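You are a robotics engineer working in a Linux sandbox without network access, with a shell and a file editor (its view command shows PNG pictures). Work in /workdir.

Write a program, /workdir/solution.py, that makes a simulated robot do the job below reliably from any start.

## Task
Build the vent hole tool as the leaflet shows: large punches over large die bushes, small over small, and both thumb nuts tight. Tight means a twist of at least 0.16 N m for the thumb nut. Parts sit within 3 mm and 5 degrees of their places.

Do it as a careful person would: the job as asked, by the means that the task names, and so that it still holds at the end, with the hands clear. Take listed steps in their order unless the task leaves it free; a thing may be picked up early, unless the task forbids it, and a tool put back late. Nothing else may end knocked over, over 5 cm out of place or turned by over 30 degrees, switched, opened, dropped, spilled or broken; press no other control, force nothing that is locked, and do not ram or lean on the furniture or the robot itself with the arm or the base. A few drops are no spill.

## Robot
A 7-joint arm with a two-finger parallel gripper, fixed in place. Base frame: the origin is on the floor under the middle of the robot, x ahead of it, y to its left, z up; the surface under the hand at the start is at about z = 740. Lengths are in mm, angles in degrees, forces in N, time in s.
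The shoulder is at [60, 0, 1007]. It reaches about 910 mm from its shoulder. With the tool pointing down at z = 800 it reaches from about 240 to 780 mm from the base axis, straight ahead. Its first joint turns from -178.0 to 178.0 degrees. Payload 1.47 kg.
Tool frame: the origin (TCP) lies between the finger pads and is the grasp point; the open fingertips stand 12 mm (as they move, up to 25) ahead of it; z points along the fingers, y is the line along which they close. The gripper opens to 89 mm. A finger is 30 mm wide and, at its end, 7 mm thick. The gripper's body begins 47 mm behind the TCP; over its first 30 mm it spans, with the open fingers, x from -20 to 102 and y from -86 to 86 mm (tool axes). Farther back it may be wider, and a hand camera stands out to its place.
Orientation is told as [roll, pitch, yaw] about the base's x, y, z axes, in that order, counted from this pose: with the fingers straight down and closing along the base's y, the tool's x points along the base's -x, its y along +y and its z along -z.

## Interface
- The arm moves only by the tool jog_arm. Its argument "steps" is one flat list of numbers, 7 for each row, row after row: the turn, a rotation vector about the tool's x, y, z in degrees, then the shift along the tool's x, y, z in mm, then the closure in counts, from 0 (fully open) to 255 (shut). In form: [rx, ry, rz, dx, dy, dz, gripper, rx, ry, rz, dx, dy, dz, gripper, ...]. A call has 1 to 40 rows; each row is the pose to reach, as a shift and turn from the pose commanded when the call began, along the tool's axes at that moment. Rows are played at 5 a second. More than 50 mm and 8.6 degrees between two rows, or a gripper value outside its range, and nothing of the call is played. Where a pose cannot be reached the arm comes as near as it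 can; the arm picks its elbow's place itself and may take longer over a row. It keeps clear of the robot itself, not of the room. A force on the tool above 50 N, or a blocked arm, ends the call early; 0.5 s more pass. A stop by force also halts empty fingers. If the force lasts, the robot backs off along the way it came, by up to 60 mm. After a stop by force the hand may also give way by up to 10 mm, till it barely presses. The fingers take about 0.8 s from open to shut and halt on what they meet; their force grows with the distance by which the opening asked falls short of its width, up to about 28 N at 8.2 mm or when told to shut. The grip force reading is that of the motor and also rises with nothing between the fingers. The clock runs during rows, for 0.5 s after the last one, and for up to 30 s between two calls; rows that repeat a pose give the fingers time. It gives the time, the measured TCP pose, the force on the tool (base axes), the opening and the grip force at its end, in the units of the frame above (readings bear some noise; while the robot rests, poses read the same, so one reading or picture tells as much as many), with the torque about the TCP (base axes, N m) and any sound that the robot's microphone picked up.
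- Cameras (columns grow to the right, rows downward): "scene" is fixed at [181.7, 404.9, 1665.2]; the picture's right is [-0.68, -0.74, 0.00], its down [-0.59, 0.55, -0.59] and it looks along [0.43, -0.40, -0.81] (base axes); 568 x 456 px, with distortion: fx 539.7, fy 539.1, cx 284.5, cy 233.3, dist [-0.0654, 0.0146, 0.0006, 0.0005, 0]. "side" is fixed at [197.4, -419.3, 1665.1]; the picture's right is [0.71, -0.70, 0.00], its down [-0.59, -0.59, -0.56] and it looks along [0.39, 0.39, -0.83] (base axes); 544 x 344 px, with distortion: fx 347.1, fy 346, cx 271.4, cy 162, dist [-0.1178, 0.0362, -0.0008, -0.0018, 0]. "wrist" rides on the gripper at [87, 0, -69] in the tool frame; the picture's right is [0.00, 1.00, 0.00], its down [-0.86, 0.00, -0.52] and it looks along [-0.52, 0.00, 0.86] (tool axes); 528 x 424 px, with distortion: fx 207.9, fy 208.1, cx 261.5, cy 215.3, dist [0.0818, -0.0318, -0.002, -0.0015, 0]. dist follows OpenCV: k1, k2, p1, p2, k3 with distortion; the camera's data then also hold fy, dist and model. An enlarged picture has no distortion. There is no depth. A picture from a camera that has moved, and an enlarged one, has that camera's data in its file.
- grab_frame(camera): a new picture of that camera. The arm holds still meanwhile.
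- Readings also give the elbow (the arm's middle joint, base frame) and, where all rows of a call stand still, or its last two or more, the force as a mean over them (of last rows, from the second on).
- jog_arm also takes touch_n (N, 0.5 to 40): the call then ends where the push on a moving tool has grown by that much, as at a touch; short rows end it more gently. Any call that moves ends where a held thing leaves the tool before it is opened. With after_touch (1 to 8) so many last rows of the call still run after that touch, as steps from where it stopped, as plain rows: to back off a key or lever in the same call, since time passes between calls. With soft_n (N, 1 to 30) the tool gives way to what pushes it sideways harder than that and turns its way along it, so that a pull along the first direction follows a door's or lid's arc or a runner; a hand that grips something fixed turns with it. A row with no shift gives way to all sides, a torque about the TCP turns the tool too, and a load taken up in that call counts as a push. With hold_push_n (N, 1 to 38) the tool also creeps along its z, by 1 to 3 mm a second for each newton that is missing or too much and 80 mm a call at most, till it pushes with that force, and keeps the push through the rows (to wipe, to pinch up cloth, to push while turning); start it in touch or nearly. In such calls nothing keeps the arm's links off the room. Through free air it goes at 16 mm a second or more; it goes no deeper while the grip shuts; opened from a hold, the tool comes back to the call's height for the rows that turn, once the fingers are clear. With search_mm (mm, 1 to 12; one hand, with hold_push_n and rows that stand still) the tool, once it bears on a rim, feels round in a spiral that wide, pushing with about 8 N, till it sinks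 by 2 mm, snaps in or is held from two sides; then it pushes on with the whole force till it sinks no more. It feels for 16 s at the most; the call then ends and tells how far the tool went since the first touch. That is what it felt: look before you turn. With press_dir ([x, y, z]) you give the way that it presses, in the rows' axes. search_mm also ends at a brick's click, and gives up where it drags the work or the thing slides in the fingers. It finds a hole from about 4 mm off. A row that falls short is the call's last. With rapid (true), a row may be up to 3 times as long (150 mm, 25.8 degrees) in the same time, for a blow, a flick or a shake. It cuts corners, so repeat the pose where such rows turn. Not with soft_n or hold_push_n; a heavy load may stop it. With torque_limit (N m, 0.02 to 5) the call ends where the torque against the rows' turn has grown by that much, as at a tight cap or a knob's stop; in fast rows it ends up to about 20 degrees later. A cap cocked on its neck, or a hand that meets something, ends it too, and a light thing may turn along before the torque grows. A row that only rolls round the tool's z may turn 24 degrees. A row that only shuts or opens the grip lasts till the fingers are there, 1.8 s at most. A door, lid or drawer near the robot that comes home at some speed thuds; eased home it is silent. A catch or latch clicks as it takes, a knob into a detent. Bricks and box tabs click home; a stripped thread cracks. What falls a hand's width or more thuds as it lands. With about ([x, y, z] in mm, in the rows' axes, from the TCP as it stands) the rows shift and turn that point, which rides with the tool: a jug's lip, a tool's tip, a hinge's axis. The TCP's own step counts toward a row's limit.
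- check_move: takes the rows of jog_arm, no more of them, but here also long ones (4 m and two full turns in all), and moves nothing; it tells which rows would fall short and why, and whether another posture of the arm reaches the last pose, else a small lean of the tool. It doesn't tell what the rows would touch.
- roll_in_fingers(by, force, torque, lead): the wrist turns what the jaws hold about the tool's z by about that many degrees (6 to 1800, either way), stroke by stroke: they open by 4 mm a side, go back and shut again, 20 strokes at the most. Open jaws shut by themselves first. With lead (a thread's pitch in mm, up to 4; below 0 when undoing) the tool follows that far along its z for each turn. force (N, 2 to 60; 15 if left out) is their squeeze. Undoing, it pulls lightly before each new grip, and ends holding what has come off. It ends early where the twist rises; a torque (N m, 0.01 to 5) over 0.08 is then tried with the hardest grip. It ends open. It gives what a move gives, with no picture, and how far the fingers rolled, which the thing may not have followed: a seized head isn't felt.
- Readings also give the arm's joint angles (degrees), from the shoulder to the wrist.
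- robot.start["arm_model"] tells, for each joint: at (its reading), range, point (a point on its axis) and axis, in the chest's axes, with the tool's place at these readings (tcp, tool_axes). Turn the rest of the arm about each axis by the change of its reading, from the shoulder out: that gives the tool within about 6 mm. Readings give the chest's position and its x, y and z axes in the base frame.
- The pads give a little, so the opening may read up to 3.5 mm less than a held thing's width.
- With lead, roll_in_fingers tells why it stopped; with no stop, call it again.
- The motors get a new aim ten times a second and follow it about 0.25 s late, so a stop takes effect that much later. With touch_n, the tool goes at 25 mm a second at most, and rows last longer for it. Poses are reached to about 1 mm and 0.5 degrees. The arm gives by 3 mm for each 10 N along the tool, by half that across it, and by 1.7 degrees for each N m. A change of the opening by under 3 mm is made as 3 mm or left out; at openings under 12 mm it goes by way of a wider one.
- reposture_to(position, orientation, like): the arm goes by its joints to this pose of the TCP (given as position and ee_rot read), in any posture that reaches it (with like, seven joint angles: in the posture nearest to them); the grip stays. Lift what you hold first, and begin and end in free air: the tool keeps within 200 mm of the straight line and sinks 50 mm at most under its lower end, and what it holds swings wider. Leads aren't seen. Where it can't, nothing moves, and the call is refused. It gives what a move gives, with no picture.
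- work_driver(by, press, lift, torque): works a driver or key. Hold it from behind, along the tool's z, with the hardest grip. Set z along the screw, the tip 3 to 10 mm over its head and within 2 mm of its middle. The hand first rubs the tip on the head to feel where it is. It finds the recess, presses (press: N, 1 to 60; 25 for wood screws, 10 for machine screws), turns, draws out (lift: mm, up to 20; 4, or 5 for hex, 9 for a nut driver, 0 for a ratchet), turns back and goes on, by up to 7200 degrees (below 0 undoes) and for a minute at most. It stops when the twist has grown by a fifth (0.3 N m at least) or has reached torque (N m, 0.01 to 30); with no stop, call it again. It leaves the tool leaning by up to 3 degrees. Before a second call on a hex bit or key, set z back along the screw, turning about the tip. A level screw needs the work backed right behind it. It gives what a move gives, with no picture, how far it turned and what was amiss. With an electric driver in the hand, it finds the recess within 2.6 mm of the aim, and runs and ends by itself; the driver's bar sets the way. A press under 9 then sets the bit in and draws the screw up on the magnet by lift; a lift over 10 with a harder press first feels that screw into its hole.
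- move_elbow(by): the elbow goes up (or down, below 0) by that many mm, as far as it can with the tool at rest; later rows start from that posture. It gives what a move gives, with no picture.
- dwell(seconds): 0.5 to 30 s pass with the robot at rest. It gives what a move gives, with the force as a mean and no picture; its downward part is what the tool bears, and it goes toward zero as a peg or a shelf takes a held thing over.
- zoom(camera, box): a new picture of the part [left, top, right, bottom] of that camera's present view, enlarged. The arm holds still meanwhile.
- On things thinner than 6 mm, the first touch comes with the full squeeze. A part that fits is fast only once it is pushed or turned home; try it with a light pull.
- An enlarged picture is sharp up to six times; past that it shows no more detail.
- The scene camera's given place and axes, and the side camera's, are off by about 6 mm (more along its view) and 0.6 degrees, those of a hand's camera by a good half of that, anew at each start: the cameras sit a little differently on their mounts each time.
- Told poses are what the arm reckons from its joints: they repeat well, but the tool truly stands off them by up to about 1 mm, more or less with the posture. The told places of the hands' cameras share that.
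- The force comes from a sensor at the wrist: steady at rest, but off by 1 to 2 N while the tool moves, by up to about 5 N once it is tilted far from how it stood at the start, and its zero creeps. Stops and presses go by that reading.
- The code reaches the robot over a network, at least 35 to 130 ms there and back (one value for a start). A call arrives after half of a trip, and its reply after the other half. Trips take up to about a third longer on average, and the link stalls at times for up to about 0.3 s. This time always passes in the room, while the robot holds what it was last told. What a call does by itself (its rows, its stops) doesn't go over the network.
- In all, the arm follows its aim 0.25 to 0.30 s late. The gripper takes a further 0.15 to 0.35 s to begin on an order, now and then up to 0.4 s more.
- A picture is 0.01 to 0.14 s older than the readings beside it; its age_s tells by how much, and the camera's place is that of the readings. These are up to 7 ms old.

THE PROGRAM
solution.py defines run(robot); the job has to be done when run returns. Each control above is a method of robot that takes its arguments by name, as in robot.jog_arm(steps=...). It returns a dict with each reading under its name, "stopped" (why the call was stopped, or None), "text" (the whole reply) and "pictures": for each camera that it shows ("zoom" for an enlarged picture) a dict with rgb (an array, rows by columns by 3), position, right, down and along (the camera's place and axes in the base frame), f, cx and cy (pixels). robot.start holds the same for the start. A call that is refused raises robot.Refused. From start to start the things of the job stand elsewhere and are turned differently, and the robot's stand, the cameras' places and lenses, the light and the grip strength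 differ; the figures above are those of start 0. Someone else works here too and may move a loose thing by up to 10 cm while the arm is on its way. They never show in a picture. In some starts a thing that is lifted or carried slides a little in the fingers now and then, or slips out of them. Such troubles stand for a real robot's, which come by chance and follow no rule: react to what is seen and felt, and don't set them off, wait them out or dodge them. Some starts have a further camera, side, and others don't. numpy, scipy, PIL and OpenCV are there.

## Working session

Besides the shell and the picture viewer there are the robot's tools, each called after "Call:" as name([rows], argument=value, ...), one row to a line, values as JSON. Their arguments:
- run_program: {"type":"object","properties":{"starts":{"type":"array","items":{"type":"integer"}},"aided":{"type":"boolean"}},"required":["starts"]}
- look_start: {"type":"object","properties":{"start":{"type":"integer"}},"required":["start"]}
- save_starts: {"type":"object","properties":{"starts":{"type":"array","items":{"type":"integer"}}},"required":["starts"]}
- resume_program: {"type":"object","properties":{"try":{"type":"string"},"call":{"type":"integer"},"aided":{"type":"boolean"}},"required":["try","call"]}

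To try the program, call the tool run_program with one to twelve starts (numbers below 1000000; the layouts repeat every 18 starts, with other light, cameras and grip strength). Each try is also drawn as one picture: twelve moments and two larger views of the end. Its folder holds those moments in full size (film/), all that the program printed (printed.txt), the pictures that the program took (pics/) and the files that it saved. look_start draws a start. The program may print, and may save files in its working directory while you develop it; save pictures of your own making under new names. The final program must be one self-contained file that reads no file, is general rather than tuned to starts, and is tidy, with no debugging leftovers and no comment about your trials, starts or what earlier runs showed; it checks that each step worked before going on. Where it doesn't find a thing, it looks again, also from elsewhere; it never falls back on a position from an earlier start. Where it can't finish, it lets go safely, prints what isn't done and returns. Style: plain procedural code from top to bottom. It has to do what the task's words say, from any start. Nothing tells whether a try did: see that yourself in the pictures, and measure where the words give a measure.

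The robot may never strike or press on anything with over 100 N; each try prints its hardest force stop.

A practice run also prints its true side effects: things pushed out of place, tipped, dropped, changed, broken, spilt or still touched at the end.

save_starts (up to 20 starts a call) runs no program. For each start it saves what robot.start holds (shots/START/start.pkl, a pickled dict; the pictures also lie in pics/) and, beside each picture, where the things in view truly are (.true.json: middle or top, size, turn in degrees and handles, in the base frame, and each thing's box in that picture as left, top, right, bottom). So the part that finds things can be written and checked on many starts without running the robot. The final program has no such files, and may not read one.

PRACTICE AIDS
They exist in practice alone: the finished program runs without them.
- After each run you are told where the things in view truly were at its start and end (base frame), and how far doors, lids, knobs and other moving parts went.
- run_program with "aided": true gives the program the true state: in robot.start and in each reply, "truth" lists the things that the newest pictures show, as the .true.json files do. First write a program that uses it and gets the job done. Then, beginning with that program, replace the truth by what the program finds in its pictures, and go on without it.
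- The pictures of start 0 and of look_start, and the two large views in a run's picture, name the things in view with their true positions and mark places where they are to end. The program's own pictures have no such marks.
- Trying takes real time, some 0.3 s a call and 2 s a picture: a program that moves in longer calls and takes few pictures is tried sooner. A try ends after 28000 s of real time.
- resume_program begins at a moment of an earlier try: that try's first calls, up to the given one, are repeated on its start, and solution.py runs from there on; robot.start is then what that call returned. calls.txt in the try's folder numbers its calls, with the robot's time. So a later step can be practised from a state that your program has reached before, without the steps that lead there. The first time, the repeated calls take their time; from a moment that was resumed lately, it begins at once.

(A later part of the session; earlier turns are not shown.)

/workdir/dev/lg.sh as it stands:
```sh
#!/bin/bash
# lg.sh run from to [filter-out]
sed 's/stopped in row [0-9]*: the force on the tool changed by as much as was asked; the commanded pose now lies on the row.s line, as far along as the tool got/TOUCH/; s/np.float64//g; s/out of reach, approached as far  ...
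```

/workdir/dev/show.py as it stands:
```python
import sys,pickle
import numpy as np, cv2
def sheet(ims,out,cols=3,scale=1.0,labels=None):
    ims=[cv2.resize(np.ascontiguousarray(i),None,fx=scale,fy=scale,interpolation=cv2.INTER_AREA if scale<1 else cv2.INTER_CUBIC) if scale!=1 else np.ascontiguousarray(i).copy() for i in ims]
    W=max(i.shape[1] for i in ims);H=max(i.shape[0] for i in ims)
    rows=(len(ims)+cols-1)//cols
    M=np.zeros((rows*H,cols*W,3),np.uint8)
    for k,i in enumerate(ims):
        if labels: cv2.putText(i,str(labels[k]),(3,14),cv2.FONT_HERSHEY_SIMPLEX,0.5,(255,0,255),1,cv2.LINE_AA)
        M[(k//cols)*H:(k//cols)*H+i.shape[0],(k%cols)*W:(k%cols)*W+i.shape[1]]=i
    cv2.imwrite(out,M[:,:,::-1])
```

```bash
cd /workdir; cat src/60_hand.py; sed -n 1,260p src/70_pick.py
```

```text
# ---------------------------------------------------------------- room for the hand

def box_points(low, high, spacing):
    lines = [np.linspace(a, b, int(np.ceil((b - a) / spacing)) + 1) for a, b in zip(low, high)]
    grid = np.array(np.meshgrid(*lines)).reshape(3, -1).T
    return grid[(grid == low).any(1) | (grid == high).any(1)]


@lru_cache(maxsize=None)
def hand_points(gap):
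    """Points on the hand's surface, in the tool frame."""
    return np.vstack([box_points(low, high, 3.0 if high[2] > 0 else 7.0 if high[2] > -70 else 14.0)
                      for low, high in hand_boxes(gap)])


@lru_cache(maxsize=None)
def grip_points(span):
    """The hand shut on something so wide, and opened just clear of it."""
    return np.vstack([hand_points(span + SPARE), hand_points(span)])


def held_points():
    """Points on a box around the held part, in the tool frame."""
    if arm["held"] is None:
        return np.zeros((0, 3))
    kind, origin, axes = arm["held"]
    half = solids_of(new_thing(kind, 0, 0))[0][2]
    return origin + (box_points(-half, half, 7.0) + half[2] * UP) @ axes.T


def all_things():
    return world["fixed"] + world["built"] + world["loose"]


def things_but(thing):
    return [other for other in all_things() if other is not thing]


def solids_near(p, things, within=300.0):
    return [solid for thing in things for solid in solids_of(thing) if distance_to(solid, p) < within]


def clearance(points, p, axes, solids, most=12.0):
    """The least distance of points that ride with the tool from the solids, counted up to most."""
    placed = p + points @ axes.T
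    low, high, least = placed.min(0), placed.max(0), most
    for solid in solids:
        origin, turn, half, _ = solid
        extent = np.abs(turn) @ half + most
        if np.all(origin + extent > low) and np.all(origin - extent < high):
            near = placed[placed[:, 2] < origin[2] + extent[2]]
            near = near[np.all(np.abs(near - origin) < extent, axis=1)]
            if len(near):
                least = min(least, distance_to(solid, near).min())
    return least


def raised(pose, z):
    """The pose lifted to z, and drawn in as far as the arm's reach needs."""
    p, yaw, tilt = pose
    p = at_height(p, max(z, p[2]))
    while stretch(p, tool_axes(yaw, tilt)) > 645.0 and radius(p) > 300.0:
        p = p - 3.0 * heading(bearing(p))
    return p, yaw, tilt


def route(p, yaw, tilt):
    """The rows to a pose, as high above the things as the hand and what it holds need."""
    start, goal = aimed_pose(), (p, yaw, tilt)
    points = np.vstack([hand_points(round(arm["reply"]["finger_gap"])), held_points()])
    solids = solids_near(p, all_things(), np.inf)
    turn, ways = (wrap(start[1] - bearing(start[0])) + wrap(yaw - bearing(p))) / 2, []
    for z in (0.0, 830.0, 865.0, 905.0, 950.0, 1000.0, 1060.0):
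        stops = [start] + [raised(start, z)] * int(start[0][2] < z - 3)
        if abs(bearing(p) - bearing(start[0])) > 60.0:
            angle = (bearing(p) + bearing(start[0])) / 2
            stops.append(raised((polar(500.0, angle, (start[0][2] + p[2]) / 2), angle + turn, (start[2] + tilt) / 2), z))
        stops += [raised(goal, z)] * int(p[2] < z - 3) + [goal]
        shortfall = 0.0
        for q, axes in (pose for a, b in zip(stops, stops[1:]) for pose in path(a, b, 12.0)):
            wanted = min(12.0, 1.0 + 0.15 * min(np.linalg.norm((q - end[0])[:2]) + 2 * abs(wrap(yaw_and_tilt(axes)[0] - end[1]))
                                                for end in (start, goal)))
            room = min(clearance(points, q, axes, solids), forearm_room(q, axes), q[2] + (points @ axes[2]).min() - TABLE)
            shortfall = max(shortfall, wanted - room, stretch(q, axes) - 647.0, 200.0 - radius(q - 247.0 * axes[:, 2]))
        ways.append((shortfall, z, stops))
        if shortfall <= 0:
            break
    shortfall, z, stops = min(ways, key=lambda way: way[:2])
    if shortfall > 0: dbg("   travel short", shortfall, z, start, goal)  #DBG
    return [pose for a, b in zip(stops, stops[1:]) for pose in path(a, b)]


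def travel(robot, p, yaw, tilt=0.0):
    """Goes to a pose. An arm that has wound itself toward a joint's end is first set straight, high above the table."""
    joints = arm["reply"]["joint angles"]
    wound = arm["held"] is None and (abs(joints[2]) > 75.0 or abs(joints[4]) > 120.0 or joints[5] < 0.0)
    stop = "out of reach" if wound else play(robot, route(p, yaw, tilt))
    if stop == "out of reach":
        angle = bearing(arm["aim"][0])
        play(robot, route(*raised(aimed_pose(), 950.0)))
        play(robot, route(polar(500.0, angle, 1065.0), angle, 21.0))
        stand_upright(robot, angle)
        dbg(" upright", joints)  #DBG
        stop = play(robot, route(p, yaw, tilt))
    if not stop and not arm["exact"]:
        reposture(robot, p, yaw, tilt, arm["reply"]["joint angles"])
    return stop


# ---------------------------------------------------------------- picking up and setting down

def pose_with_tips_at(point, yaw, tilt, slide, gap):
    """The tool pose that puts the fingertips' edge, slide mm from its middle, at a point."""
    return point - tool_axes(yaw, tilt) @ [slide, 0.0, tip_ahead(gap)], yaw, tilt


def lowest_edge(tilt, slide):
    """The least height of that place on the edge, with the fingers' lower corners clear of the table."""
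    return 1.7 + (PAD_HALF + np.sign(tilt) * slide) * abs(np.sin(np.radians(tilt)))


def standing_grasps(thing):
    """Ways to take a thing: (cost, fit for assembly, the edge's place, yaw, tilt, slide)."""
    kind, foot, out = thing["kind"], spot(thing), bearing(spot(thing))
    height, grip = height_of(thing), heights_of(kind)[2]
    for turn in np.arange(-157.5, 158.0, 7.5):
        for slide in (0.0,) if kind == "thumb nut" else (0.0, -3.0, 3.0, -6.0, 6.0):
            yield 0.4 * abs(slide) + 0.006 * abs(turn), True, foot + grip * UP, out + turn, 0.0, slide
        for tilt in (0.0, 12.0, 24.0, 34.0, 42.0, 50.0) if abs(turn) < 100 else (0.0,):
            for slide in (-13.0, -9.0, -5.0, 0.0, 5.0, 9.0):
                for overlap in {min(most, height - lowest_edge(tilt, slide)) for most in (14.0, 9.0, 5.0)}:
                    off_middle = abs(slide + 0.5 * overlap * np.sin(np.radians(tilt)))
                    if overlap > 4.2 and off_middle < 12.0:
                        yield (6.0 + 0.06 * tilt + 0.15 * off_middle + 0.4 * max(10.0 - overlap, 0) + 0.006 * abs(turn), False,
                               foot + (height - overlap) * UP, out + turn, tilt, slide)


def bar_grasps(thing):
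    kind, along = thing["kind"], pose_of(thing)[1][:, 0]
    under = middle_of(thing) - OBLONG[kind]["h"] / 2 * UP
    for yaw in (thing["yaw"], thing["yaw"] + 180.0):
        for shift in () if thing["pitch"] else (0.0, -6.0, 6.0):
            yield 0.2 * abs(shift), True, under + heights_of(kind)[2] * UP + shift * along, yaw, 0.0, 0.0
        for tilt in (0.0, 10.0, 20.0, 30.0, 40.0, 48.0, -10.0, -20.0):
            slide = -np.sign(tilt) * min(0.6 * abs(tilt), 13.0)
            for shift in (0.0, -8.0, 8.0, -16.0, 16.0, -28.0, 28.0)[:7 if is_stray(thing) else 5]:
                for higher in (0.0, 3.0) if is_stray(thing) else (0.0,):
                    yield (6.0 + 0.1 * abs(tilt) + 0.3 * abs(shift) + higher, False,
                           under + (lowest_edge(tilt, slide) + higher) * UP + shift * along, yaw, tilt, slide)


def overturning_grasps(bar):
    """With the fingers leaning so far that the wrist can stand an upturned bar on its end, and then lay it down top up."""
    if stands_on_end(bar):
        corner = middle_of(bar) - (OBLONG[bar["kind"]]["h"] / 2 - 1.7) * heading(bar["yaw"]) + 2.5 * UP
        return [(0.0, False, corner, bar["yaw"] + 180.0, 55.0, PAD_HALF)]
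    return [(0.0, False, spot(bar) + 1.7 * UP + 2.5 * heading(yaw), yaw, 55.0, -PAD_HALF) for yaw in (bar["yaw"], bar["yaw"] + 180.0)]


def righting_grasps(thing):
    """With the fingers leaning so far that the wrist can stand a lying part up, or lay an upturned one on its side."""
    kind, middle = thing["kind"], spot(thing)
    r, h, neck = ROUND[kind]["r"], ROUND[kind]["h"], neck_of(kind)
    if not is_lying(thing):
        for turn in np.arange(-157.5, 158.0, 7.5):
            yield 0.006 * abs(turn), False, middle + 1.7 * UP, bearing(middle) + turn, 55.0, -PAD_HALF
        return
    for top in (thing["yaw"],) if neck else (thing["yaw"], thing["yaw"] + 180.0):
        for tilt, yaw in ((55.0, top + 180.0), (-34.0, top)):
            corner = h / 2 - (10.0 if neck else 8.0) + (r - 1.7) / np.tan(np.radians(abs(tilt)))
            yield 1.0 * (tilt < 0), False, middle + corner * heading(top) + 1.7 * UP, yaw, tilt, -np.sign(tilt) * PAD_HALF


def shifting_grasps(thing):
    """Any hold on the widest piece of a part that isn't upright, best across it, to move it to a better place."""
    kind = thing["kind"]
    head = middle_of(thing) + neck_of(kind) / 2 * pose_of(thing)[1][:, 2]
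    for turn in np.arange(0.0, 360.0, 22.5):
        yaw = thing["yaw"] + turn
        end_on = turn % 180.0 == 90.0
        spare = span_of(thing, yaw) - min(width_of(sizes_of(thing)[0]), ROUND[kind]["h"] if end_on else np.inf)
        centre = head if spare < 3.0 and not end_on else middle_of(thing)
        for tilt, slide in ((0, 0), (0, -8), (0, 8), (0, -13), (0, 13), (15, -10), (-15, 10), (30, -14), (45, -15)):
            for z in {max(centre[2] - deep, TABLE + lowest_edge(tilt, slide)) for deep in (9.0, 6.0, 3.0, 1.0)}:
                yield (6.0 + 0.05 * abs(tilt) + 0.1 * abs(slide) + 0.3 * spare + 0.3 * max(z - centre[2] + 7.0, 0.0),
                       False, at_height(centre, z), yaw, tilt, slide)


def grasps_of(thing):
    toppled = thing["pitch"] and not is_stray(thing)
    if thing["kind"] in BARS:
        return [*(() if stands_on_end(thing) else bar_grasps(thing)), *(overturning_grasps(thing) if toppled else ())]
    return [*(shifting_grasps if thing["pitch"] else standing_grasps)(thing), *(righting_grasps(thing) if toppled else ())]


def span_of(thing, yaw):
    """How wide a thing is between fingers that come with this yaw."""
    kind, along = sizes_of(thing)[0], abs(pose_of(thing)[1][:, 2] @ heading(yaw + 90.0))
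    return round(SHAPES[kind]["h"] * along + width_of(kind) * np.sqrt(max(1.0 - along ** 2, 0.0)))


def hover_height(thing, pose):
    p, yaw, tilt = pose
    lowest = (p + hand_points(span_of(thing, yaw)) @ tool_axes(yaw, tilt).T)[:, 2].min()
    return max(top_of(thing)[2] + 12.0 - lowest, 20.0)


def in_sight(thing, pose):
    """Whether the camera sees a part from above this grasp."""
    p, yaw, tilt = pose
    eye = p + hover_height(thing, pose) * UP + tool_axes(yaw, tilt) @ MOUNT_AT
    line = np.linspace(eye, top_of(thing), 40)[:-4]
    return thing["kind"] in BARS or thing["pitch"] > 0 or distance_from(things_but(thing), line).min() > 5.0


def plan_grasp(thing, others, least=-np.inf):
    """The best grasp that the arm reaches and the other things leave room for: (pose, fit for assembly), or None.

    A grasp scores the room around the hand, up to 6 mm, less its cost; it has to score more than least.
    """
    solids, best = solids_near(spot(thing), others), None
    for cost, final, point, yaw, tilt, slide in sorted(grasps_of(thing), key=lambda option: option[0]):
        if 6.0 - cost <= least:
            break
        pose = pose_with_tips_at(point, yaw, tilt, slide, span_of(thing, yaw))
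        if reachable(*pose) and reachable(pose[0] + 40 * UP, yaw, tilt):
            room = clearance(grip_points(span_of(thing, yaw)), pose[0], tool_axes(yaw, tilt), solids, 6.0)
            if room > 1.5 and room - cost > least:
                score = room - cost - 2.5 * (not in_sight(thing, pose))
                if score > least:
                    best, least = (pose, final and not is_stray(thing)), score
                    arm["why"] = "room %.1f cost %.1f turn %.0f tilt %.0f slide %.0f z %.1f %s" % (room, cost, wrap(yaw - bearing(pose[0])), tilt, slide, point[2] - TABLE, final)  #DBG
    return best


def holding():
    return arm["held"] is not None and not arm["lost"] and arm["reply"]["finger_gap"] > 4.0


def held_pose():
    """Origin and axes of the held part in the base frame."""
    p, axes = told_pose()
    return p + axes @ arm["held"][1], axes @ arm["held"][2]


def held_end_on():
    return abs(arm["held"][2][1, 2]) > 0.7


def held_span():
    return ROUND[arm["held"][0]]["h"] if held_end_on() else width_of(arm["held"][0])


def view_of_part(robot, kind, origin, axes):
    """An enlarged picture of a part that lies in or just under the hand."""
    if kind in ROUND:
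        return take_view(robot, origin + ROUND[kind]["h"] / 2 * axes[:, 2], 4.0)
    return take_view(robot, origin + 55.0 * heading(aimed_pose()[1]), 1.7)


def fit_held(view, reaches, free):
    """The held part's place in the fingers as a picture shows it, how well that is borne out and how far it moved.

    The pads let it shift along the table (0), sink (1) or pitch (2); free names which of these to allow.
    """
    kind, origin, axes = arm["held"]
    p, tool = view["tool"]
    level = tool.T @ heading(yaw_and_tilt(tool)[0])
    pivot = np.array([0.0, 0.0, 20.0])

    def in_hand(values):
        along, up, pitch = np.eye(3)[free].T @ values
        turn = turned_by([0.0, pitch, 0.0])
        return pivot + turn @ (origin - pivot) + along * level + up * tool[2], turn @ axes

    def place(values):
        moved, turned = in_hand(values)
        return p + tool @ moved, tool @ turned

    values = fit_edges([view], outline_of(kind), place, np.zeros(len(free)), reaches)
    return (kind, *in_hand(values)), support([view], outline_of(kind), *place(values)), values


def note_grip(thing):
    """The place in the fingers of a part that they have just shut on, and so centred."""
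    at, axes = told_pose()
    kind, (origin, turned) = thing["kind"], pose_of(thing)
    half = solids_of(thing)[0][2][2]
    middle, (along, _, axis) = axes.T @ (origin + half * turned[:, 2] - at) * [1.0, 0.0, 1.0], turned.T @ axes
    if kind in BARS:
        along, axis = along * [1.0, 0.0, 1.0], axis * [1.0, 0.0, 1.0]
    elif abs(axis[1]) > 0.7:
        along, axis = np.array([1.0, 0.0, 0.0]), axis * [0.0, 1.0, 0.0]
    else:
        axis = axis * [1.0, 0.0, 1.0] * (1.0 if neck_of(kind) or axis[2] < 0 else -1.0)
        along = np.cross([0.0, 1.0, 0.0], axis)
    lean = np.column_stack([along, np.cross(axis, along), axis])
    lean /= np.linalg.norm(lean, axis=0)
    arm["held"], arm["lost"] = (kind, middle - half * lean[:, 2], lean), False


def note_fall():
    """A part has left the fingers or isn't on its seat, so the table and the work have to be looked over."""
    dbg(" FALL", told_pose()[0])  #DBG
    world["falls"].append(told_pose()[0])
    arm["held"], world["known"] = None, False


def take_hold(robot, thing, pose):
    """Shuts the fingers on a part. False if it isn't where it was."""
    p, yaw, tilt = pose
    kind, span, above = thing["kind"], span_of(thing, yaw), hover_height(thing, pose)
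    set_gap(robot, span + SPARE)
    if travel(robot, p + above * UP, yaw, tilt):
        return False
    dbg(" grasp", arm["why"])  #DBG
    if in_sight(thing, pose) and not thing["pitch"]:
        arm["tag"] = "hover " + kind  #DBG
        seen = refine([view_of_part(robot, kind, *pose_of(thing))], dict(thing), (6.0, 1.0, 0.5))
        offset = spot(seen) - spot(thing)
        dbg(" hover", offset, "yaw %.1f s%.2f" % (seen["yaw"] - thing["yaw"], seen["support"]))  #DBG
        if seen["support"] < 0.28 or np.linalg.norm(offset) > 3.0:
            return False
        thing.update(x=thing["x"] + 0.6 * offset[0], y=thing["y"] + 0.6 * offset[1])
        p = p + 0.6 * offset
    if move(robot, p + 5.0 * UP, yaw, tilt, 4.5, touch_n=4.0) or lower_to(robot, p[2], 2.5, touch_n=4.0):
        dbg(" touched on the way down", told_pose()[0] - p, arm["reply"]["ft_force"])  #DBG
        if told_pose()[0][2] > p[2] + 2.0:
            rise_by(robot, above)
            return False
    note_grip(thing)
    set_gap(robot, 0.0 if held_end_on() else ROUND.get(kind, {}).get("grip", 0.0))
    gap = arm["reply"]["finger_gap"] + 0.5
    if not held_end_on():
        kind = thing["kind"] = min(sizes_of(thing), key=lambda size: abs(width_of(size) - gap))
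    least = width_of(kind) if kind in BARS or span == width_of(kind) else min(width_of(kind), ROUND[kind]["h"])
    if not least - 3.7 < gap < span + 2.3:
        dbg(" missed, gap", arm["reply"]["finger_gap"])  #DBG
        let_go(robot, above)
        return False
    note_grip(thing)
    dbg(" taken gap %.1f force %.1f" % (arm["reply"]["finger_gap"], arm["reply"]["gripper_force"]), "err", told_pose()[0] - p)  #DBG
    if not thing["pitch"]:
        arm["tag"] = "taken " + kind  #DBG
        held, borne_out, values = fit_held(view_of_part(robot, kind, *held_pose()), (1.5, 0.8, 0.4), [0])
        dbg("   in hand", values, "s%.2f" % borne_out)  #DBG
        if borne_out > 0.3:
            arm["held"] = held
    world["loose"] = [other for other in world["loose"] if other is not thing]
    return True


def let_go(robot, rise):
    set_gap(robot, max(held_span(), arm["reply"]["finger_gap"]) + SPARE)
    hold_still(robot, 1)
    arm["held"] = None
    rise_by(robot, rise, 12.0)


def has_slid(robot):
    """Looks at the held part and, if it has slid in the fingers, notes where to."""
    kind = arm["held"][0]
    arm["tag"] = "held " + kind  #DBG
    view = view_of_part(robot, kind, *held_pose())
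    sunk = fit_held(view, (8.0, 2.0, 1.0, 0.5), [1])
    pitched = fit_held(view, (8.0, 2.0, 1.0, 0.5, 0.4), [1, 2])
    now, borne_out, values = pitched if pitched[1] > sunk[1] + 0.1 else sunk
```

```bash
cd /workdir; sed -n 260,420p src/70_pick.py; cat src/80_build.py
```

```text
    now, borne_out, values = pitched if pitched[1] > sunk[1] + 0.1 else sunk
    dbg(" held", sunk[2], "s%.2f" % sunk[1], pitched[2], "s%.2f gap %.1f force %.1f" % (pitched[1], arm["reply"]["finger_gap"], arm["reply"]["gripper_force"]))  #DBG
    if kind == "buffer ring" and 0.0 <= borne_out < 0.15:
        arm["lost"] = True
    if borne_out > 0.3 and np.abs(values).max() > 1.0:
        dbg(" SLID", values)  #DBG
        arm["held"] = now
        return True
    return False


def standing_tilt():
    """The tilt of the hand at which the held part is upright."""
    axes = arm["held"][2]
    return np.degrees(np.arctan2(axes[0, 2], -axes[2, 2]))


def pose_to_stand(foot, yaw):
    """The tool pose in which the held part stands upright with its foot at a point."""
    return foot - tool_axes(yaw, standing_tilt()) @ arm["held"][1], yaw, standing_tilt()


def pose_to_put(place, yaw):
    """The tool pose that stands the held part at a place or, if the wrist can't tilt so far, lays it there.

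    Also gives the thing as it will then rest.
    """
    kind, origin, axes = arm["held"]
    tilt = standing_tilt()
    if held_end_on():
        thing, tilt = new_thing(kind, *place[:2], yaw - 90.0 * axes[1, 2], lying_pitch(kind)), 0.0
    elif -39.0 < tilt < 63.0:
        thing = new_thing(kind, *place[:2], yaw + 180.0 * (axes[0, 0] < 0))
    else:
        pitch = lying_pitch(kind) if -39.0 < tilt - np.sign(tilt) * lying_pitch(kind) < 63.0 else 180.0
        thing, tilt = new_thing(kind, *place[:2], yaw + 180.0 * (tilt < 0), pitch), tilt - np.sign(tilt) * pitch
    p = pose_of(thing)[0] - tool_axes(yaw, tilt) @ origin
    lowest = (p + hand_points(held_span()) @ tool_axes(yaw, tilt).T)[:, 2].min()
    return (p + max(TABLE - lowest, 0.0) * UP, yaw, tilt), thing


def free_place():
    """A new, clear piece of table from which the held part is easily taken again: (place, yaw of the hand)."""
    kind = arm["held"][0]
    seen = cv2.convexHull(np.float32(world["on_table"]))
    places = np.array([polar(r, angle, TABLE) for r in np.arange(330.0, 661.0, 15.0) for angle in np.arange(-60.0, 70.0, 2.0)])
    places = places[[cv2.pointPolygonTest(seen, (float(x), float(y)), True) > -20.0 for x, y, _ in places]]
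    away = np.linalg.norm((places - held_pose()[0])[:, :2], axis=1)
    length = np.linspace(-95.0, 95.0, 9) if kind in BARS else np.zeros(1)
    options = []
    for turn in (0.0, 30.0, -30.0, 60.0, -60.0, 90.0, -90.0, 135.0, -135.0):
        yaws = np.array([bearing(place) + turn for place in places])
        line = places[:, None] + length[:, None] * np.array([heading(yaw) for yaw in yaws])[:, None]
        room = distance_from(all_things(), line + 3 * UP).min(1) - width_of(kind) / 2
        options += zip(np.minimum(room, 45.0) - 0.03 * away - 20.0 * (away < 30.0) - 0.02 * abs(turn), places, yaws)
    options.sort(key=lambda option: -option[0])
    points = np.vstack([hand_points(held_span() + SPARE), held_points()])
    for wanted, count in ((8.0, 600), (2.0, len(options))):
        for _, place, yaw in options[:count]:
            (p, _, tilt), thing = pose_to_put(place, yaw)
            if (reachable(p, yaw, tilt) and reachable(p + height_of(thing) * UP, yaw, tilt)
                    and clearance(points, p, tool_axes(yaw, tilt), solids_near(p, all_things())) > wanted
                    and (wanted < 8.0 or plan_grasp(thing, all_things(), 3.0))):
                return place, yaw
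    return options[0][1:]


def lower_onto(robot, place, yaw):
    """Takes the held part to a place on the table. Returns the thing as it rests there, or None if it hasn't arrived."""
    for _ in range(3):
        (p, yaw, tilt), thing = pose_to_put(place, yaw)
        if travel(robot, p + 25.0 * UP, yaw, tilt) or not holding():
            return None
        if not has_slid(robot):
            break
    stop = lower_to(robot, p[2] + 8.0, 6.0, touch_n=4.0) or lower_to(robot, p[2] - 12.0, 1.5, touch_n=3.0)
    dbg(" set down", brief(thing), told_pose()[0] - p, "tilt %.0f" % tilt)  #DBG
    return thing if holding() and stop != "out of reach" else None


def set_down(robot):
    """Puts the held part on the table, lets go and notes it among the loose things."""
    thing = None
    for _ in range(3):
        if holding() and not thing:
            thing = lower_onto(robot, *free_place())
    let_go(robot, max(hover_height(thing, aimed_pose()), 35.0) if thing else 35.0)
    if thing:
        world["loose"].append(dict(thing, support=1.0, kinds={thing["kind"]: 0.4}))
    else:
        note_fall()


def drag_closer(robot, bar):
    """Hooks the open fingertips behind a bar that lies too far off to be gripped, and draws it in."""
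    gap = 55.0
    out = bar["yaw"] + 90.0 + 180.0 * (heading(bar["yaw"] + 90.0) @ heading(bearing(spot(bar))) < 0)
    hand, solids = hand_points(gap), solids_near(spot(bar), things_but(bar), 400.0)
    half = solids_of(bar)[0][2]
    body = box_points(-half, half, 7.0) + half[2] * UP
    options = []
    for tilt in (20.0, 28.0, 36.0, 44.0, 52.0):
        behind = half[1] + 8.0 * np.tan(np.radians(tilt))
        for shift in (0.0, -15.0, 15.0, -30.0, 30.0, -45.0, 45.0, -60.0, 60.0):
            corner = spot(bar) + (behind + 5.0) * heading(out) + shift * heading(bar["yaw"]) + 2.5 * UP
            p = pose_with_tips_at(corner, out, tilt, -PAD_HALF, gap)[0]
            for veer in (0.0, -15.0, 15.0) if reachable(p, out, tilt) and reachable(p + 30 * UP, out, tilt) else ():
                way, far = -heading(out + veer), 0.0
                while (radius(spot(bar) + far * way) > 685.0 and far < (200.0 if abs(shift) < 35.0 else 80.0)
                       and clearance(hand, p + far * way, tool_axes(out, tilt), solids) > 3.0
                       and clearance(body, spot(bar) + (far + 5.0) * way, yawed(bar["yaw"]), solids) > 5.0):
                    far += 5.0
                gain = radius(spot(bar)) - radius(spot(bar) + far * way)
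                options.append((gain - 0.2 * tilt - 0.5 * abs(shift) - abs(veer), far, tilt, p, way))
    _, far, tilt, p, way = max(options, key=lambda option: option[0], default=(0, 0, 0, 0, 0))
    dbg(" drag", far, tilt, way)  #DBG
    if far < 15.0 or set_gap(robot, gap) or travel(robot, p + 30.0 * UP, out, tilt):
        return False
    if not lower_to(robot, p[2], 3.0, touch_n=4.0):
        move(robot, p + (far + 5.0) * way, out, tilt, 5.0, touch_n=15.0)
        moved = spot(bar) + max((told_pose()[0] - p) @ way - 5.0, 0.0) * way
        bar.update(x=moved[0], y=moved[1])
        move(robot, aimed_pose()[0] - 3.0 * way, out, tilt)
    rise_by(robot, 30.0)
    return True


def slide_away(robot, thing):
    """Presses the shut fingertips lightly on a part that they can't get around, and slides it toward open space."""
    others = things_but(thing)
    hand, solids = hand_points(0), solids_near(spot(thing), others)
    core = middle_of(thing) + np.outer(np.linspace(-95.0, 95.0, 9) * (thing["kind"] in BARS), pose_of(thing)[1][:, 0])
    top = top_of(thing) if thing["kind"] in ROUND else middle_of(thing) + OBLONG[thing["kind"]]["h"] / 2 * UP
    ways = [heading(angle) for angle in np.arange(0.0, 360.0, 15.0)]
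    gains = [np.mean([min(distance_from(others, core + far * way).min(), 30.0) for far in (4.0, 10.0, 20.0, 32.0)])
             - 0.1 * max(radius(top + 32.0 * way), 700.0) for way in ways]
    options = []
    for gain, way in sorted(zip(gains, ways), key=lambda pair: -pair[0])[:5]:
        for yaw in np.arange(0.0, 360.0, 15.0):
            for tilt, slide in ((0.0, 0.0), (0.0, -9.0), (0.0, 9.0), (20.0, -PAD_HALF), (-20.0, PAD_HALF), (45.0, -PAD_HALF)):
                p = pose_with_tips_at(top, yaw, tilt, slide, 0.0)[0]
                if reachable(p, yaw, tilt) and reachable(p + 30.0 * UP, yaw, tilt):
                    room = min(clearance(hand, p + far * way - 2.0 * UP, tool_axes(yaw, tilt), solids, 6.0) for far in (0.0, 16.0, 32.0))
                    options += [(gain + room - 0.2 * abs(slide), p, yaw, tilt, way)] * int(room > 1.0)
    if options:
        _, p, yaw, tilt, way = max(options, key=lambda option: option[0])
        dbg(" slide", brief(thing), p, yaw, tilt, way)  #DBG
        set_gap(robot, 0.0)
        if not travel(robot, p + 20.0 * UP, yaw, tilt) and lower_to(robot, p[2] - 5.0, 2.0, touch_n=3.0):
            rise_by(robot, -3.0 if thing["kind"] in BARS else -1.5)
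            dbg("  pressed", told_pose()[0] - p, arm["reply"]["ft_force"])  #DBG
            move(robot, aimed_pose()[0] + 32.0 * way, yaw, tilt, 4.0, touch_n=12.0)
            dbg("  slid", told_pose()[0] - p, arm["reply"]["ft_force"])  #DBG
        rise_by(robot, 25.0, 8.0)


# ---------------------------------------------------------------- building

def job_steps():
    """The parts in the leaflet's order, each at its place on the base."""
    base = world["base"]
    posts = (-POST, POST)
    parts = ([(size + " die bush", x) for x, size in SEATS] + [("brass spacer", x) for x in posts] + [("punch guide", 0.0)]
             + [(size + " spring sleeve", x) for x, size in SEATS] + [(size + " punch", x) for x, size in SEATS]
             + [("striker bar", 0.0)] + [("buffer ring", x) for x in posts] + [("thumb nut", x) for x in posts])
    return [new_thing(kind, *(spot(base) + x * heading(base["yaw"]))[:2], base["yaw"], z=TABLE + heights_of(kind)[0])
            for kind, x in parts]


def plan_fitting(seat):
    """How to turn the hand for this seat, and how far above it the hand has to stop: (yaw, height), or None."""
    kind, _, axes = arm["held"]
    if kind == "punch guide":
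        yaws = [seat["yaw"] + (0.0 if axes[0, 0] > 0 else 180.0)]
    else:
        yaws = seat["yaw"] + np.arange(0.0, 360.0, 7.5 if kind in ROUND else 180.0)
    points, solids = grip_points(width_of(kind)), solids_near(spot(seat), all_things())
    for height in np.arange(0.0, 20.0, 2.0) if kind == "brass spacer" else (0.0, 1.5):
        options = []
        for yaw in yaws:
            p, _, tilt = pose_to_stand(spot(seat) + height * UP, yaw)
            if reachable(p, yaw, tilt) and abs(tilt) < 10.0:
                tool = tool_axes(yaw, tilt)
                room = clearance(points, p, tool, solids, 5.0)
                beside = clearance(points, p + 4.0 * UP, tool, solids, 8.0)
                if room > (2.0 if kind == "brass spacer" else 0.3):
                    sight = np.linspace(p + tool @ MOUNT_AT, p + tool @ [20.0, 0.0, 5.0], 20) + 20.0 * UP
                    hidden = max(14.0 - distance_from([world["base"]], sight).min(), 0.0) if heights_of(kind)[1] < POST_TIP else 0.0
                    options.append((room + beside - hidden - 0.01 * abs(wrap(yaw - bearing(p))), yaw))
        if options:
            return max(options)[1], height
    return None


def work_in(robot, seat, goal):
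    """Lowers the held part until its foot is at the goal's height; where it catches, it is tried a little aside."""
    kind = seat["kind"]
    entry = TABLE + heights_of(kind)[1]
    tolerance = 1.0 if "sleeve" in kind else 2.0
    beyond = 0.0 if kind == "brass spacer" else 3.0
    middle, yaw, tilt = aimed_pose()
    asides = [None, None] + [size * heading(yaw + angle) for size, angles in ((1.0, (0, 180, 90, 270)), (1.8, (45, 225, 135, 315)))
                             for angle in angles]
    for attempt, aside in enumerate(asides):
        if aside is not None:
            inside = held_pose()[0][2] < entry - 3.0
            rise_by(robot, 2.5)
            move(robot, at_height(middle, arm["aim"][0][2]) + aside * (0.6 if inside else 1.0), yaw, tilt)
        left = held_pose()[0][2] - goal
        lower_to(robot, arm["aim"][0][2] - left - beyond, 3.5 if entry == TABLE + POST_TIP and left > 20.0 else 1.5,
                 touch_n=(6.0 if attempt == 0 else 9.0) + 4.0 * (kind in BARS))
        dbg("  down", attempt, held_pose()[0] - at_height(spot(seat), goal), arm["reply"]["ft_force"])  #DBG
        if not holding() or held_pose()[0][2] - goal < tolerance:
            return holding()
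        if attempt and held_pose()[0][2] > entry + 4.0:
            break
    return False


def line_up(robot, seat):
    """Brings the held part to just over where it enters. Returns the height that its foot can reach, or None."""
    entry = at_height(spot(seat), TABLE + heights_of(seat["kind"])[1])
    for _ in range(3):
        plan = plan_fitting(seat)
        if plan is None: dbg("  no fitting plan", standing_tilt())  #DBG
        if plan is None or travel(robot, *pose_to_stand(entry + 12.0 * UP, plan[0])) or not holding():
            return None
        if not has_slid(robot) and holding():
            lower_to(robot, arm["aim"][0][2] - 9.0, 3.0, touch_n=5.0)
            dbg("  lined up", held_pose()[0] - entry, "yaw %.0f" % wrap(plan[0] - seat["yaw"]), plan[1], "j3 %.0f" % arm["reply"]["joint angles"][2])  #DBG
            return seat["z"] + plan[1] + THREAD_TRAVEL * (seat["kind"] == "thumb nut")
    return None


def tighten(robot):
    """Runs the nut between the fingers down its thread until the twist, tried twice, is enough."""
    stops = 0
    for _ in range(7):
        reply = take_reply(robot.roll_in_fingers(by=1800, force=15, torque=TIGHT, lead=PITCH))
        dbg("  roll", reply.get("fingers rolled"), reply.get("strokes"), reply["stopped"], reply["position"], reply["ft_force"], reply["text"][-60:].replace("\n", " | "))  #DBG
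        stops = stops + 1 if "torque asked for" in (reply["stopped"] or "") else 0
        if stops == 2:
            return True
    return False


def leave_on(robot, seat):
    """Tightens the held part if it is a nut, lets go and checks that it is on its seat."""
    tight = seat["kind"] != "thumb nut" or tighten(robot)
    let_go(robot, max(TABLE + heights_of(seat["kind"])[1] + 12.0 - seat["z"], 25.0))
    if is_seated(robot, seat) and tight:
        world["built"].append(seat)
    else:
        note_fall()


def bring_to(robot, seat):
    """Brings the held part onto its seat. False if it is lost or doesn't go in."""
    for _ in range(2):
        goal = line_up(robot, seat)
        if goal is None:
            return False
        if work_in(robot, seat, goal):
            return True
        rise_by(robot, max(TABLE + heights_of(seat["kind"])[1] + 12.0 - held_pose()[0][2], 25.0), 6.0)
        if not holding():
            return False
    return False


def is_on_post(thing, seat):
    """Whether this is a nut that sits on its thread already and only needs turning."""
    return (thing["kind"] == seat["kind"] == "thumb nut" and not thing["pitch"]
            and np.linalg.norm((spot(thing) - spot(seat))[:2]) < 2.5)


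def handle(robot, thing, pose, seat=None):
    """Takes a part to a seat or, without one, to a free place where it can be taken anew."""
    if not take_hold(robot, thing, pose):
        world["misses"].append(spot(thing))
        world["known"] = False
    elif seat and is_on_post(thing, seat):
        leave_on(robot, seat)
    else:
        rise_by(robot, max(TABLE + POST_TIP + 12.0 - thing["z"], 20.0) if is_stray(thing) else 30.0, 12.0)
        if seat and holding() and bring_to(robot, seat):
            leave_on(robot, seat)
        elif holding():
            set_down(robot)
            world["known"] = world["known"] and not seat
        else:
            note_fall()


def make_room(robot, thing):
    """For a part that can't be gripped where it is: moves a neighbour that is in the way, or else the part itself."""
    too_far = thing["kind"] in BARS and radius(spot(thing)) > 700.0
    if too_far and drag_closer(robot, thing):
        return
    if too_far or count_near(world["misses"], thing) < 2 and plan_grasp(thing, world["fixed"] + world["built"]):
        for other in sorted(world["loose"], key=lambda other: distance_from([thing], spot(other)))[:4]:
            grasp = (other is not thing and distance_from([thing], spot(other)) < 130.0 and look_closely(robot, other)
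                     and plan_grasp(other, things_but(other)))
            if grasp:
                return handle(robot, other, grasp[0])
    slide_away(robot, thing)
    world["misses"] = []
    note_fall()


def candidates(kind):
    """The loose things that may be of a kind, the likeliest first."""
    likely = [thing for thing in world["loose"]
              if kind in sizes_of(thing) or thing["kinds"].get(kind, 0.0) > thing["support"] - 0.15]
    return sorted(likely, key=lambda thing: (thing["kind"] != kind, 0.2 * bool(thing["pitch"]) - thing["support"]))


def try_step(robot, seat):
    """One try at a step. Whatever has fallen onto the work is dealt with first."""
    kind, blocked = seat["kind"], []
    for thing in list(filter(is_stray, world["loose"])) or candidates(kind):
        sure = thing["support"] > SURE
        if not stands_on_end(thing) and not look_closely(robot, thing):
            world["loose"] = [other for other in world["loose"] if other is not thing]
            if sure:
                break
        elif kind in sizes_of(thing) or is_stray(thing):
            grasp = count_near(world["misses"], thing) < 2 and plan_grasp(thing, things_but(thing))
            if grasp:
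                return handle(robot, thing, grasp[0], seat if grasp[1] or is_on_post(thing, seat) else None)
            dbg(" no grasp")  #DBG
            blocked.append(thing)
    if blocked:
        make_room(robot, blocked[0])
    else:
        world["known"] = False


def build(robot):
    """Works through the seats in the leaflet's order, and returns those that are left empty."""
    tries = [0] * len(world["seats"])
    while len(world["built"]) < len(world["seats"]):
        step = next(k for k, seat in enumerate(world["seats"]) if seat not in world["built"])
        seat = world["seats"][step]
        tries[step] += 1
        if tries[step] > 16:
            break
        dbg("STEP", step, seat["kind"], "try", tries[step], "call", robot.count)  #DBG
        pickle.dump((arm, world), open("state%04d.pkl" % robot.count, "wb"))  #DBG
        if world["known"] and candidates(seat["kind"]):
            try_step(robot, seat)
        else:
            take_stock(robot, survey(robot))
    return [seat for seat in world["seats"] if seat not in world["built"]]


def run(robot):
    arm.update(lens=robot.start["pictures"]["wrist"], grip=0.0, held=None, lost=False, mount=np.zeros(6))
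    world.update(fixed=[], built=[], loose=[], seats=[], falls=[], empty=[], misses=[], leaflet=None, surveys=0, known=False)
    take_reply(robot.start)
    stand_upright(robot, -40.0)
    if learn_table(robot):
        world["seats"] = job_steps()
        world["on_table"] = [spot(thing)[:2] for thing in all_things() if thing["support"] > SURE]
        undone = [seat["kind"] for seat in build(robot)]
    else:
        undone = ["everything, as the base was not found"]
    if undone:
        print("Not done:", ", ".join(undone))
    travel(robot, *raised(aimed_pose(), 1000.0))
```

```bash
cd /workdir; ls runs/025_start45 runs/025_start45/film | head -60; cat dev/lv.py; W=170 dev/lg.sh 025_start45 0 1100 | tail -60
```

```text
runs/025_start45:
calls.txt
dbg.txt
film
film.png
log.pkl
pics
printed.txt
solution.py
state0000.pkl
state0099.pkl
state0105.pkl
state0202.pkl
state0296.pkl
state0298.pkl
state0386.pkl
state0388.pkl
state0438.pkl
state0444.pkl
state0535.pkl
state0537.pkl
state0631.pkl
state0650.pkl
state0652.pkl
state0747.pkl

runs/025_start45/film:
00_0s.png
01_64s.png
02_120s.png
03_240s.png
04_385s.png
05_593s.png
06_821s.png
07_1032s.png
08_1295s.png
09_1787s.png
10_2211s.png
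11_2710s.png
import sys,pickle,numpy as np,cv2
from show import sheet
def load(run):
    f=open(f'/workdir/runs/{run}/log.pkl','rb'); L=[]
    while True:
        try: o=pickle.load(f)
        except Exception: break
        L+=o if isinstance(o,list) else [o]
    for l in L:
        if l['rgb'].ndim<3: l['rgb']=cv2.imdecode(l['rgb'],1)
    return L
def bright(im,g=0.7): return (255*(im/255)**g).astype(np.uint8)
def at(L,t): return min(L,key=lambda l:abs(l['time']-t))
if __name__=='__main__':
    # lv.py run:t1,t2 run:t ... [cols] [scale]
    ims=[];lab=[];o=[]
    for a in sys.argv[1:]:
        if ':' not in a: o.append(float(a)); continue
        r,ts=a.split(':');L=load(r)
        for t in ts.split(','):
            l=at(L,float(t));ims.append(bright(l['rgb']));lab.append('%s %.0f %s'%(r[4:],l['time'],l['tag']))
    sheet(ims,'/workdir/pics/a.png',int(o[0]) if o else 4,o[1] if len(o)>1 else 0.75,lab)
 838.2 STEP 17 buffer ring try 1 call 0
 856.2 seek buffer ring [' 801.5,407.0,740.0 y96.0 P90 s0.37', ' 386.0,-289.0,740.0 y168.0 P90 s0.39', ' 498.5,-428.5,740.0 y84.0 P90 s0.39', ' 458.0,-427.0,740.0 y84.0 P
 868.4  look buffer ring 801.5,407.0,740.0 y96.0 P90 s0.37 -> buffer ring 804.5,405.5,740.0 y92.0 P90 s0.54 ['large die bush 803.0,398.5,740.0 y176.0 P90 s0.42']
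 875.6  look buffer ring 386.0,-289.0,740.0 y168.0 P90 s0.39 -> buffer ring 381.0,-288.5,740.0 y176.0 P90 s0.38 ['small die bush 383.0,-286.5,740.0 y80.0 P90 s0.29']
 879.5  look buffer ring 498.5,-428.5,740.0 y84.0 P90 s0.39 -> buffer ring 512.0,-429.0,740.0 y92.0 P90 s0.42 ['buffer ring 486.5,-429.0,740.0 y88.0 P90 s0.41']
 886.3  upright [65.4, -25.6, -110.5, 126.3, -64.2, 20.6, 47.0]
 888.1  look buffer ring 458.0,-427.0,740.0 y84.0 P90 s0.38 -> buffer ring 456.0,-428.5,740.0 y88.0 P90 s0.41 ['buffer ring 471.5,-429.0,740.0 y92.0 P90 s0.41']
 890.9  look buffer ring 480.5,-428.5,740.0 y84.0 P90 s0.38 -> buffer ring 484.0,-429.0,740.0 y88.0 P90 s0.42 ['small punch 474.0,-428.5,740.0 y352.0 P84 s0.28']
 905.8 anyhow 60 ['buffer ring 578.3,240.8,773.5 y-2.4 P90 s0.42', 'buffer ring 577.1,268.8,772.4 y175.3 P90 s0.40', 'buffer ring 583.7,290.0,795.2 y1.2 P90 s0.40', 'buff
 927.8  upright [-103.6, -34.8, 116.2, 95.5, 25.1, 64.8, 50.8]
 930.9  look buffer ring 578.3,240.8,773.5 y-2.4 P90 s0.42 -> buffer ring 576.5,241.7,774.5 y-1.0 P90 s0.36 ['large die bush 584.4,238.3,760.8 y0.7 P90 s0.27']
 960.3  look buffer ring 577.1,268.8,772.4 y175.3 P90 s0.40 -> buffer ring 574.4,264.3,774.1 y178.4 P90 s0.34 ['small die bush 570.3,266.6,773.2 y173.5 P90 s0.29']
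 987.0 anyhow 60 ['buffer ring 591.4,106.4,745.3 y0.0 P83 s0.65', 'buffer ring 591.2,197.1,745.4 y0.0 P90 s0.52', 'buffer ring 587.8,204.8,762.3 y-1.5 P90 s0.46', 'buffer
1008.0  upright [-106.6, -39.3, 105.4, 105.0, 34.0, 62.1, 44.4]
1011.1  look buffer ring 591.4,106.4,745.3 y0.0 P83 s0.65 -> large die bush 587.8,105.9,748.6 y178.1 P90 s0.43 ['small die bush 585.5,111.5,740.0 y179.9 P90 s0.25']
1031.6  look buffer ring 591.2,197.1,745.4 y0.0 P90 s0.52 -> buffer ring 587.6,200.3,766.3 y175.4 P74 s0.29 ['large die bush 587.6,192.1,749.3 y179.9 P72 s0.25']
1061.2 anyhow 60 ['buffer ring 777.8,31.3,765.9 y0.2 P63 s0.72', 'buffer ring 801.1,24.3,770.3 y-0.6 P61 s0.57', 'buffer ring 787.8,3.0,746.6 y-1.4 P61 s0.56', 'buffer ri
1075.2  look buffer ring 777.8,31.3,765.9 y0.2 P63 s0.72 -> buffer ring 787.8,39.3,742.7 y0.0 P90 s0.33 ['small die bush 782.1,37.5,743.3 y0.2 P90 s0.21']
1091.4  look buffer ring 801.1,24.3,770.3 y-0.6 P61 s0.57 -> buffer ring 800.8,25.2,749.5 y179.7 P90 s0.57 ['small die bush 808.3,26.0,760.9 y0.5 P34 s0.28']
1091.4 STEP 17 buffer ring try 2 call 99
```

View /workdir/runs/025_start45/film.png

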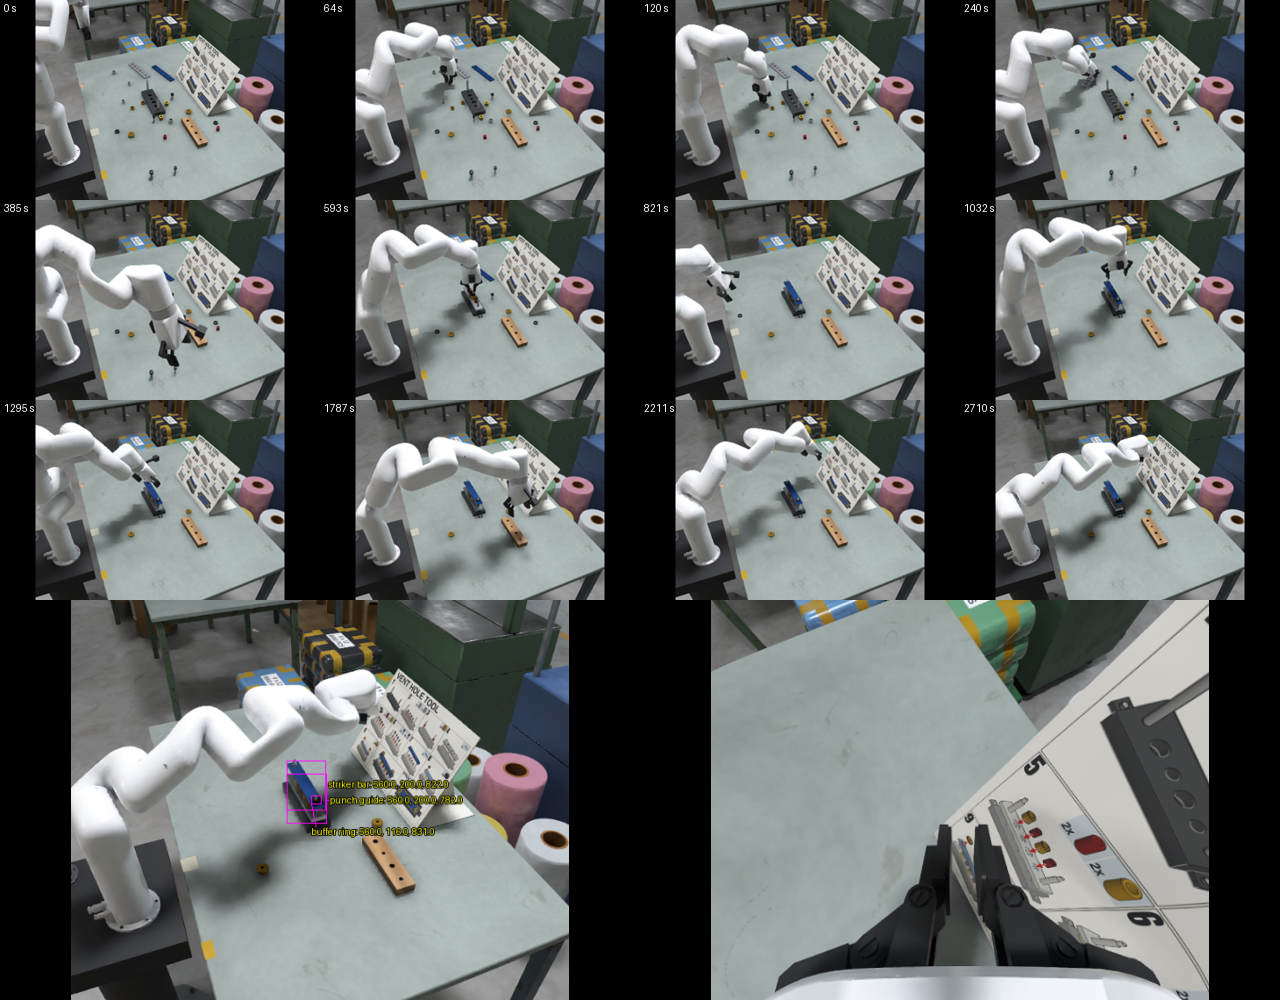

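```bash
cd /workdir/dev; python3 lv.py 025_start45:894,897,900,902,905,980 3 1.0
```

```text
(no output)
```

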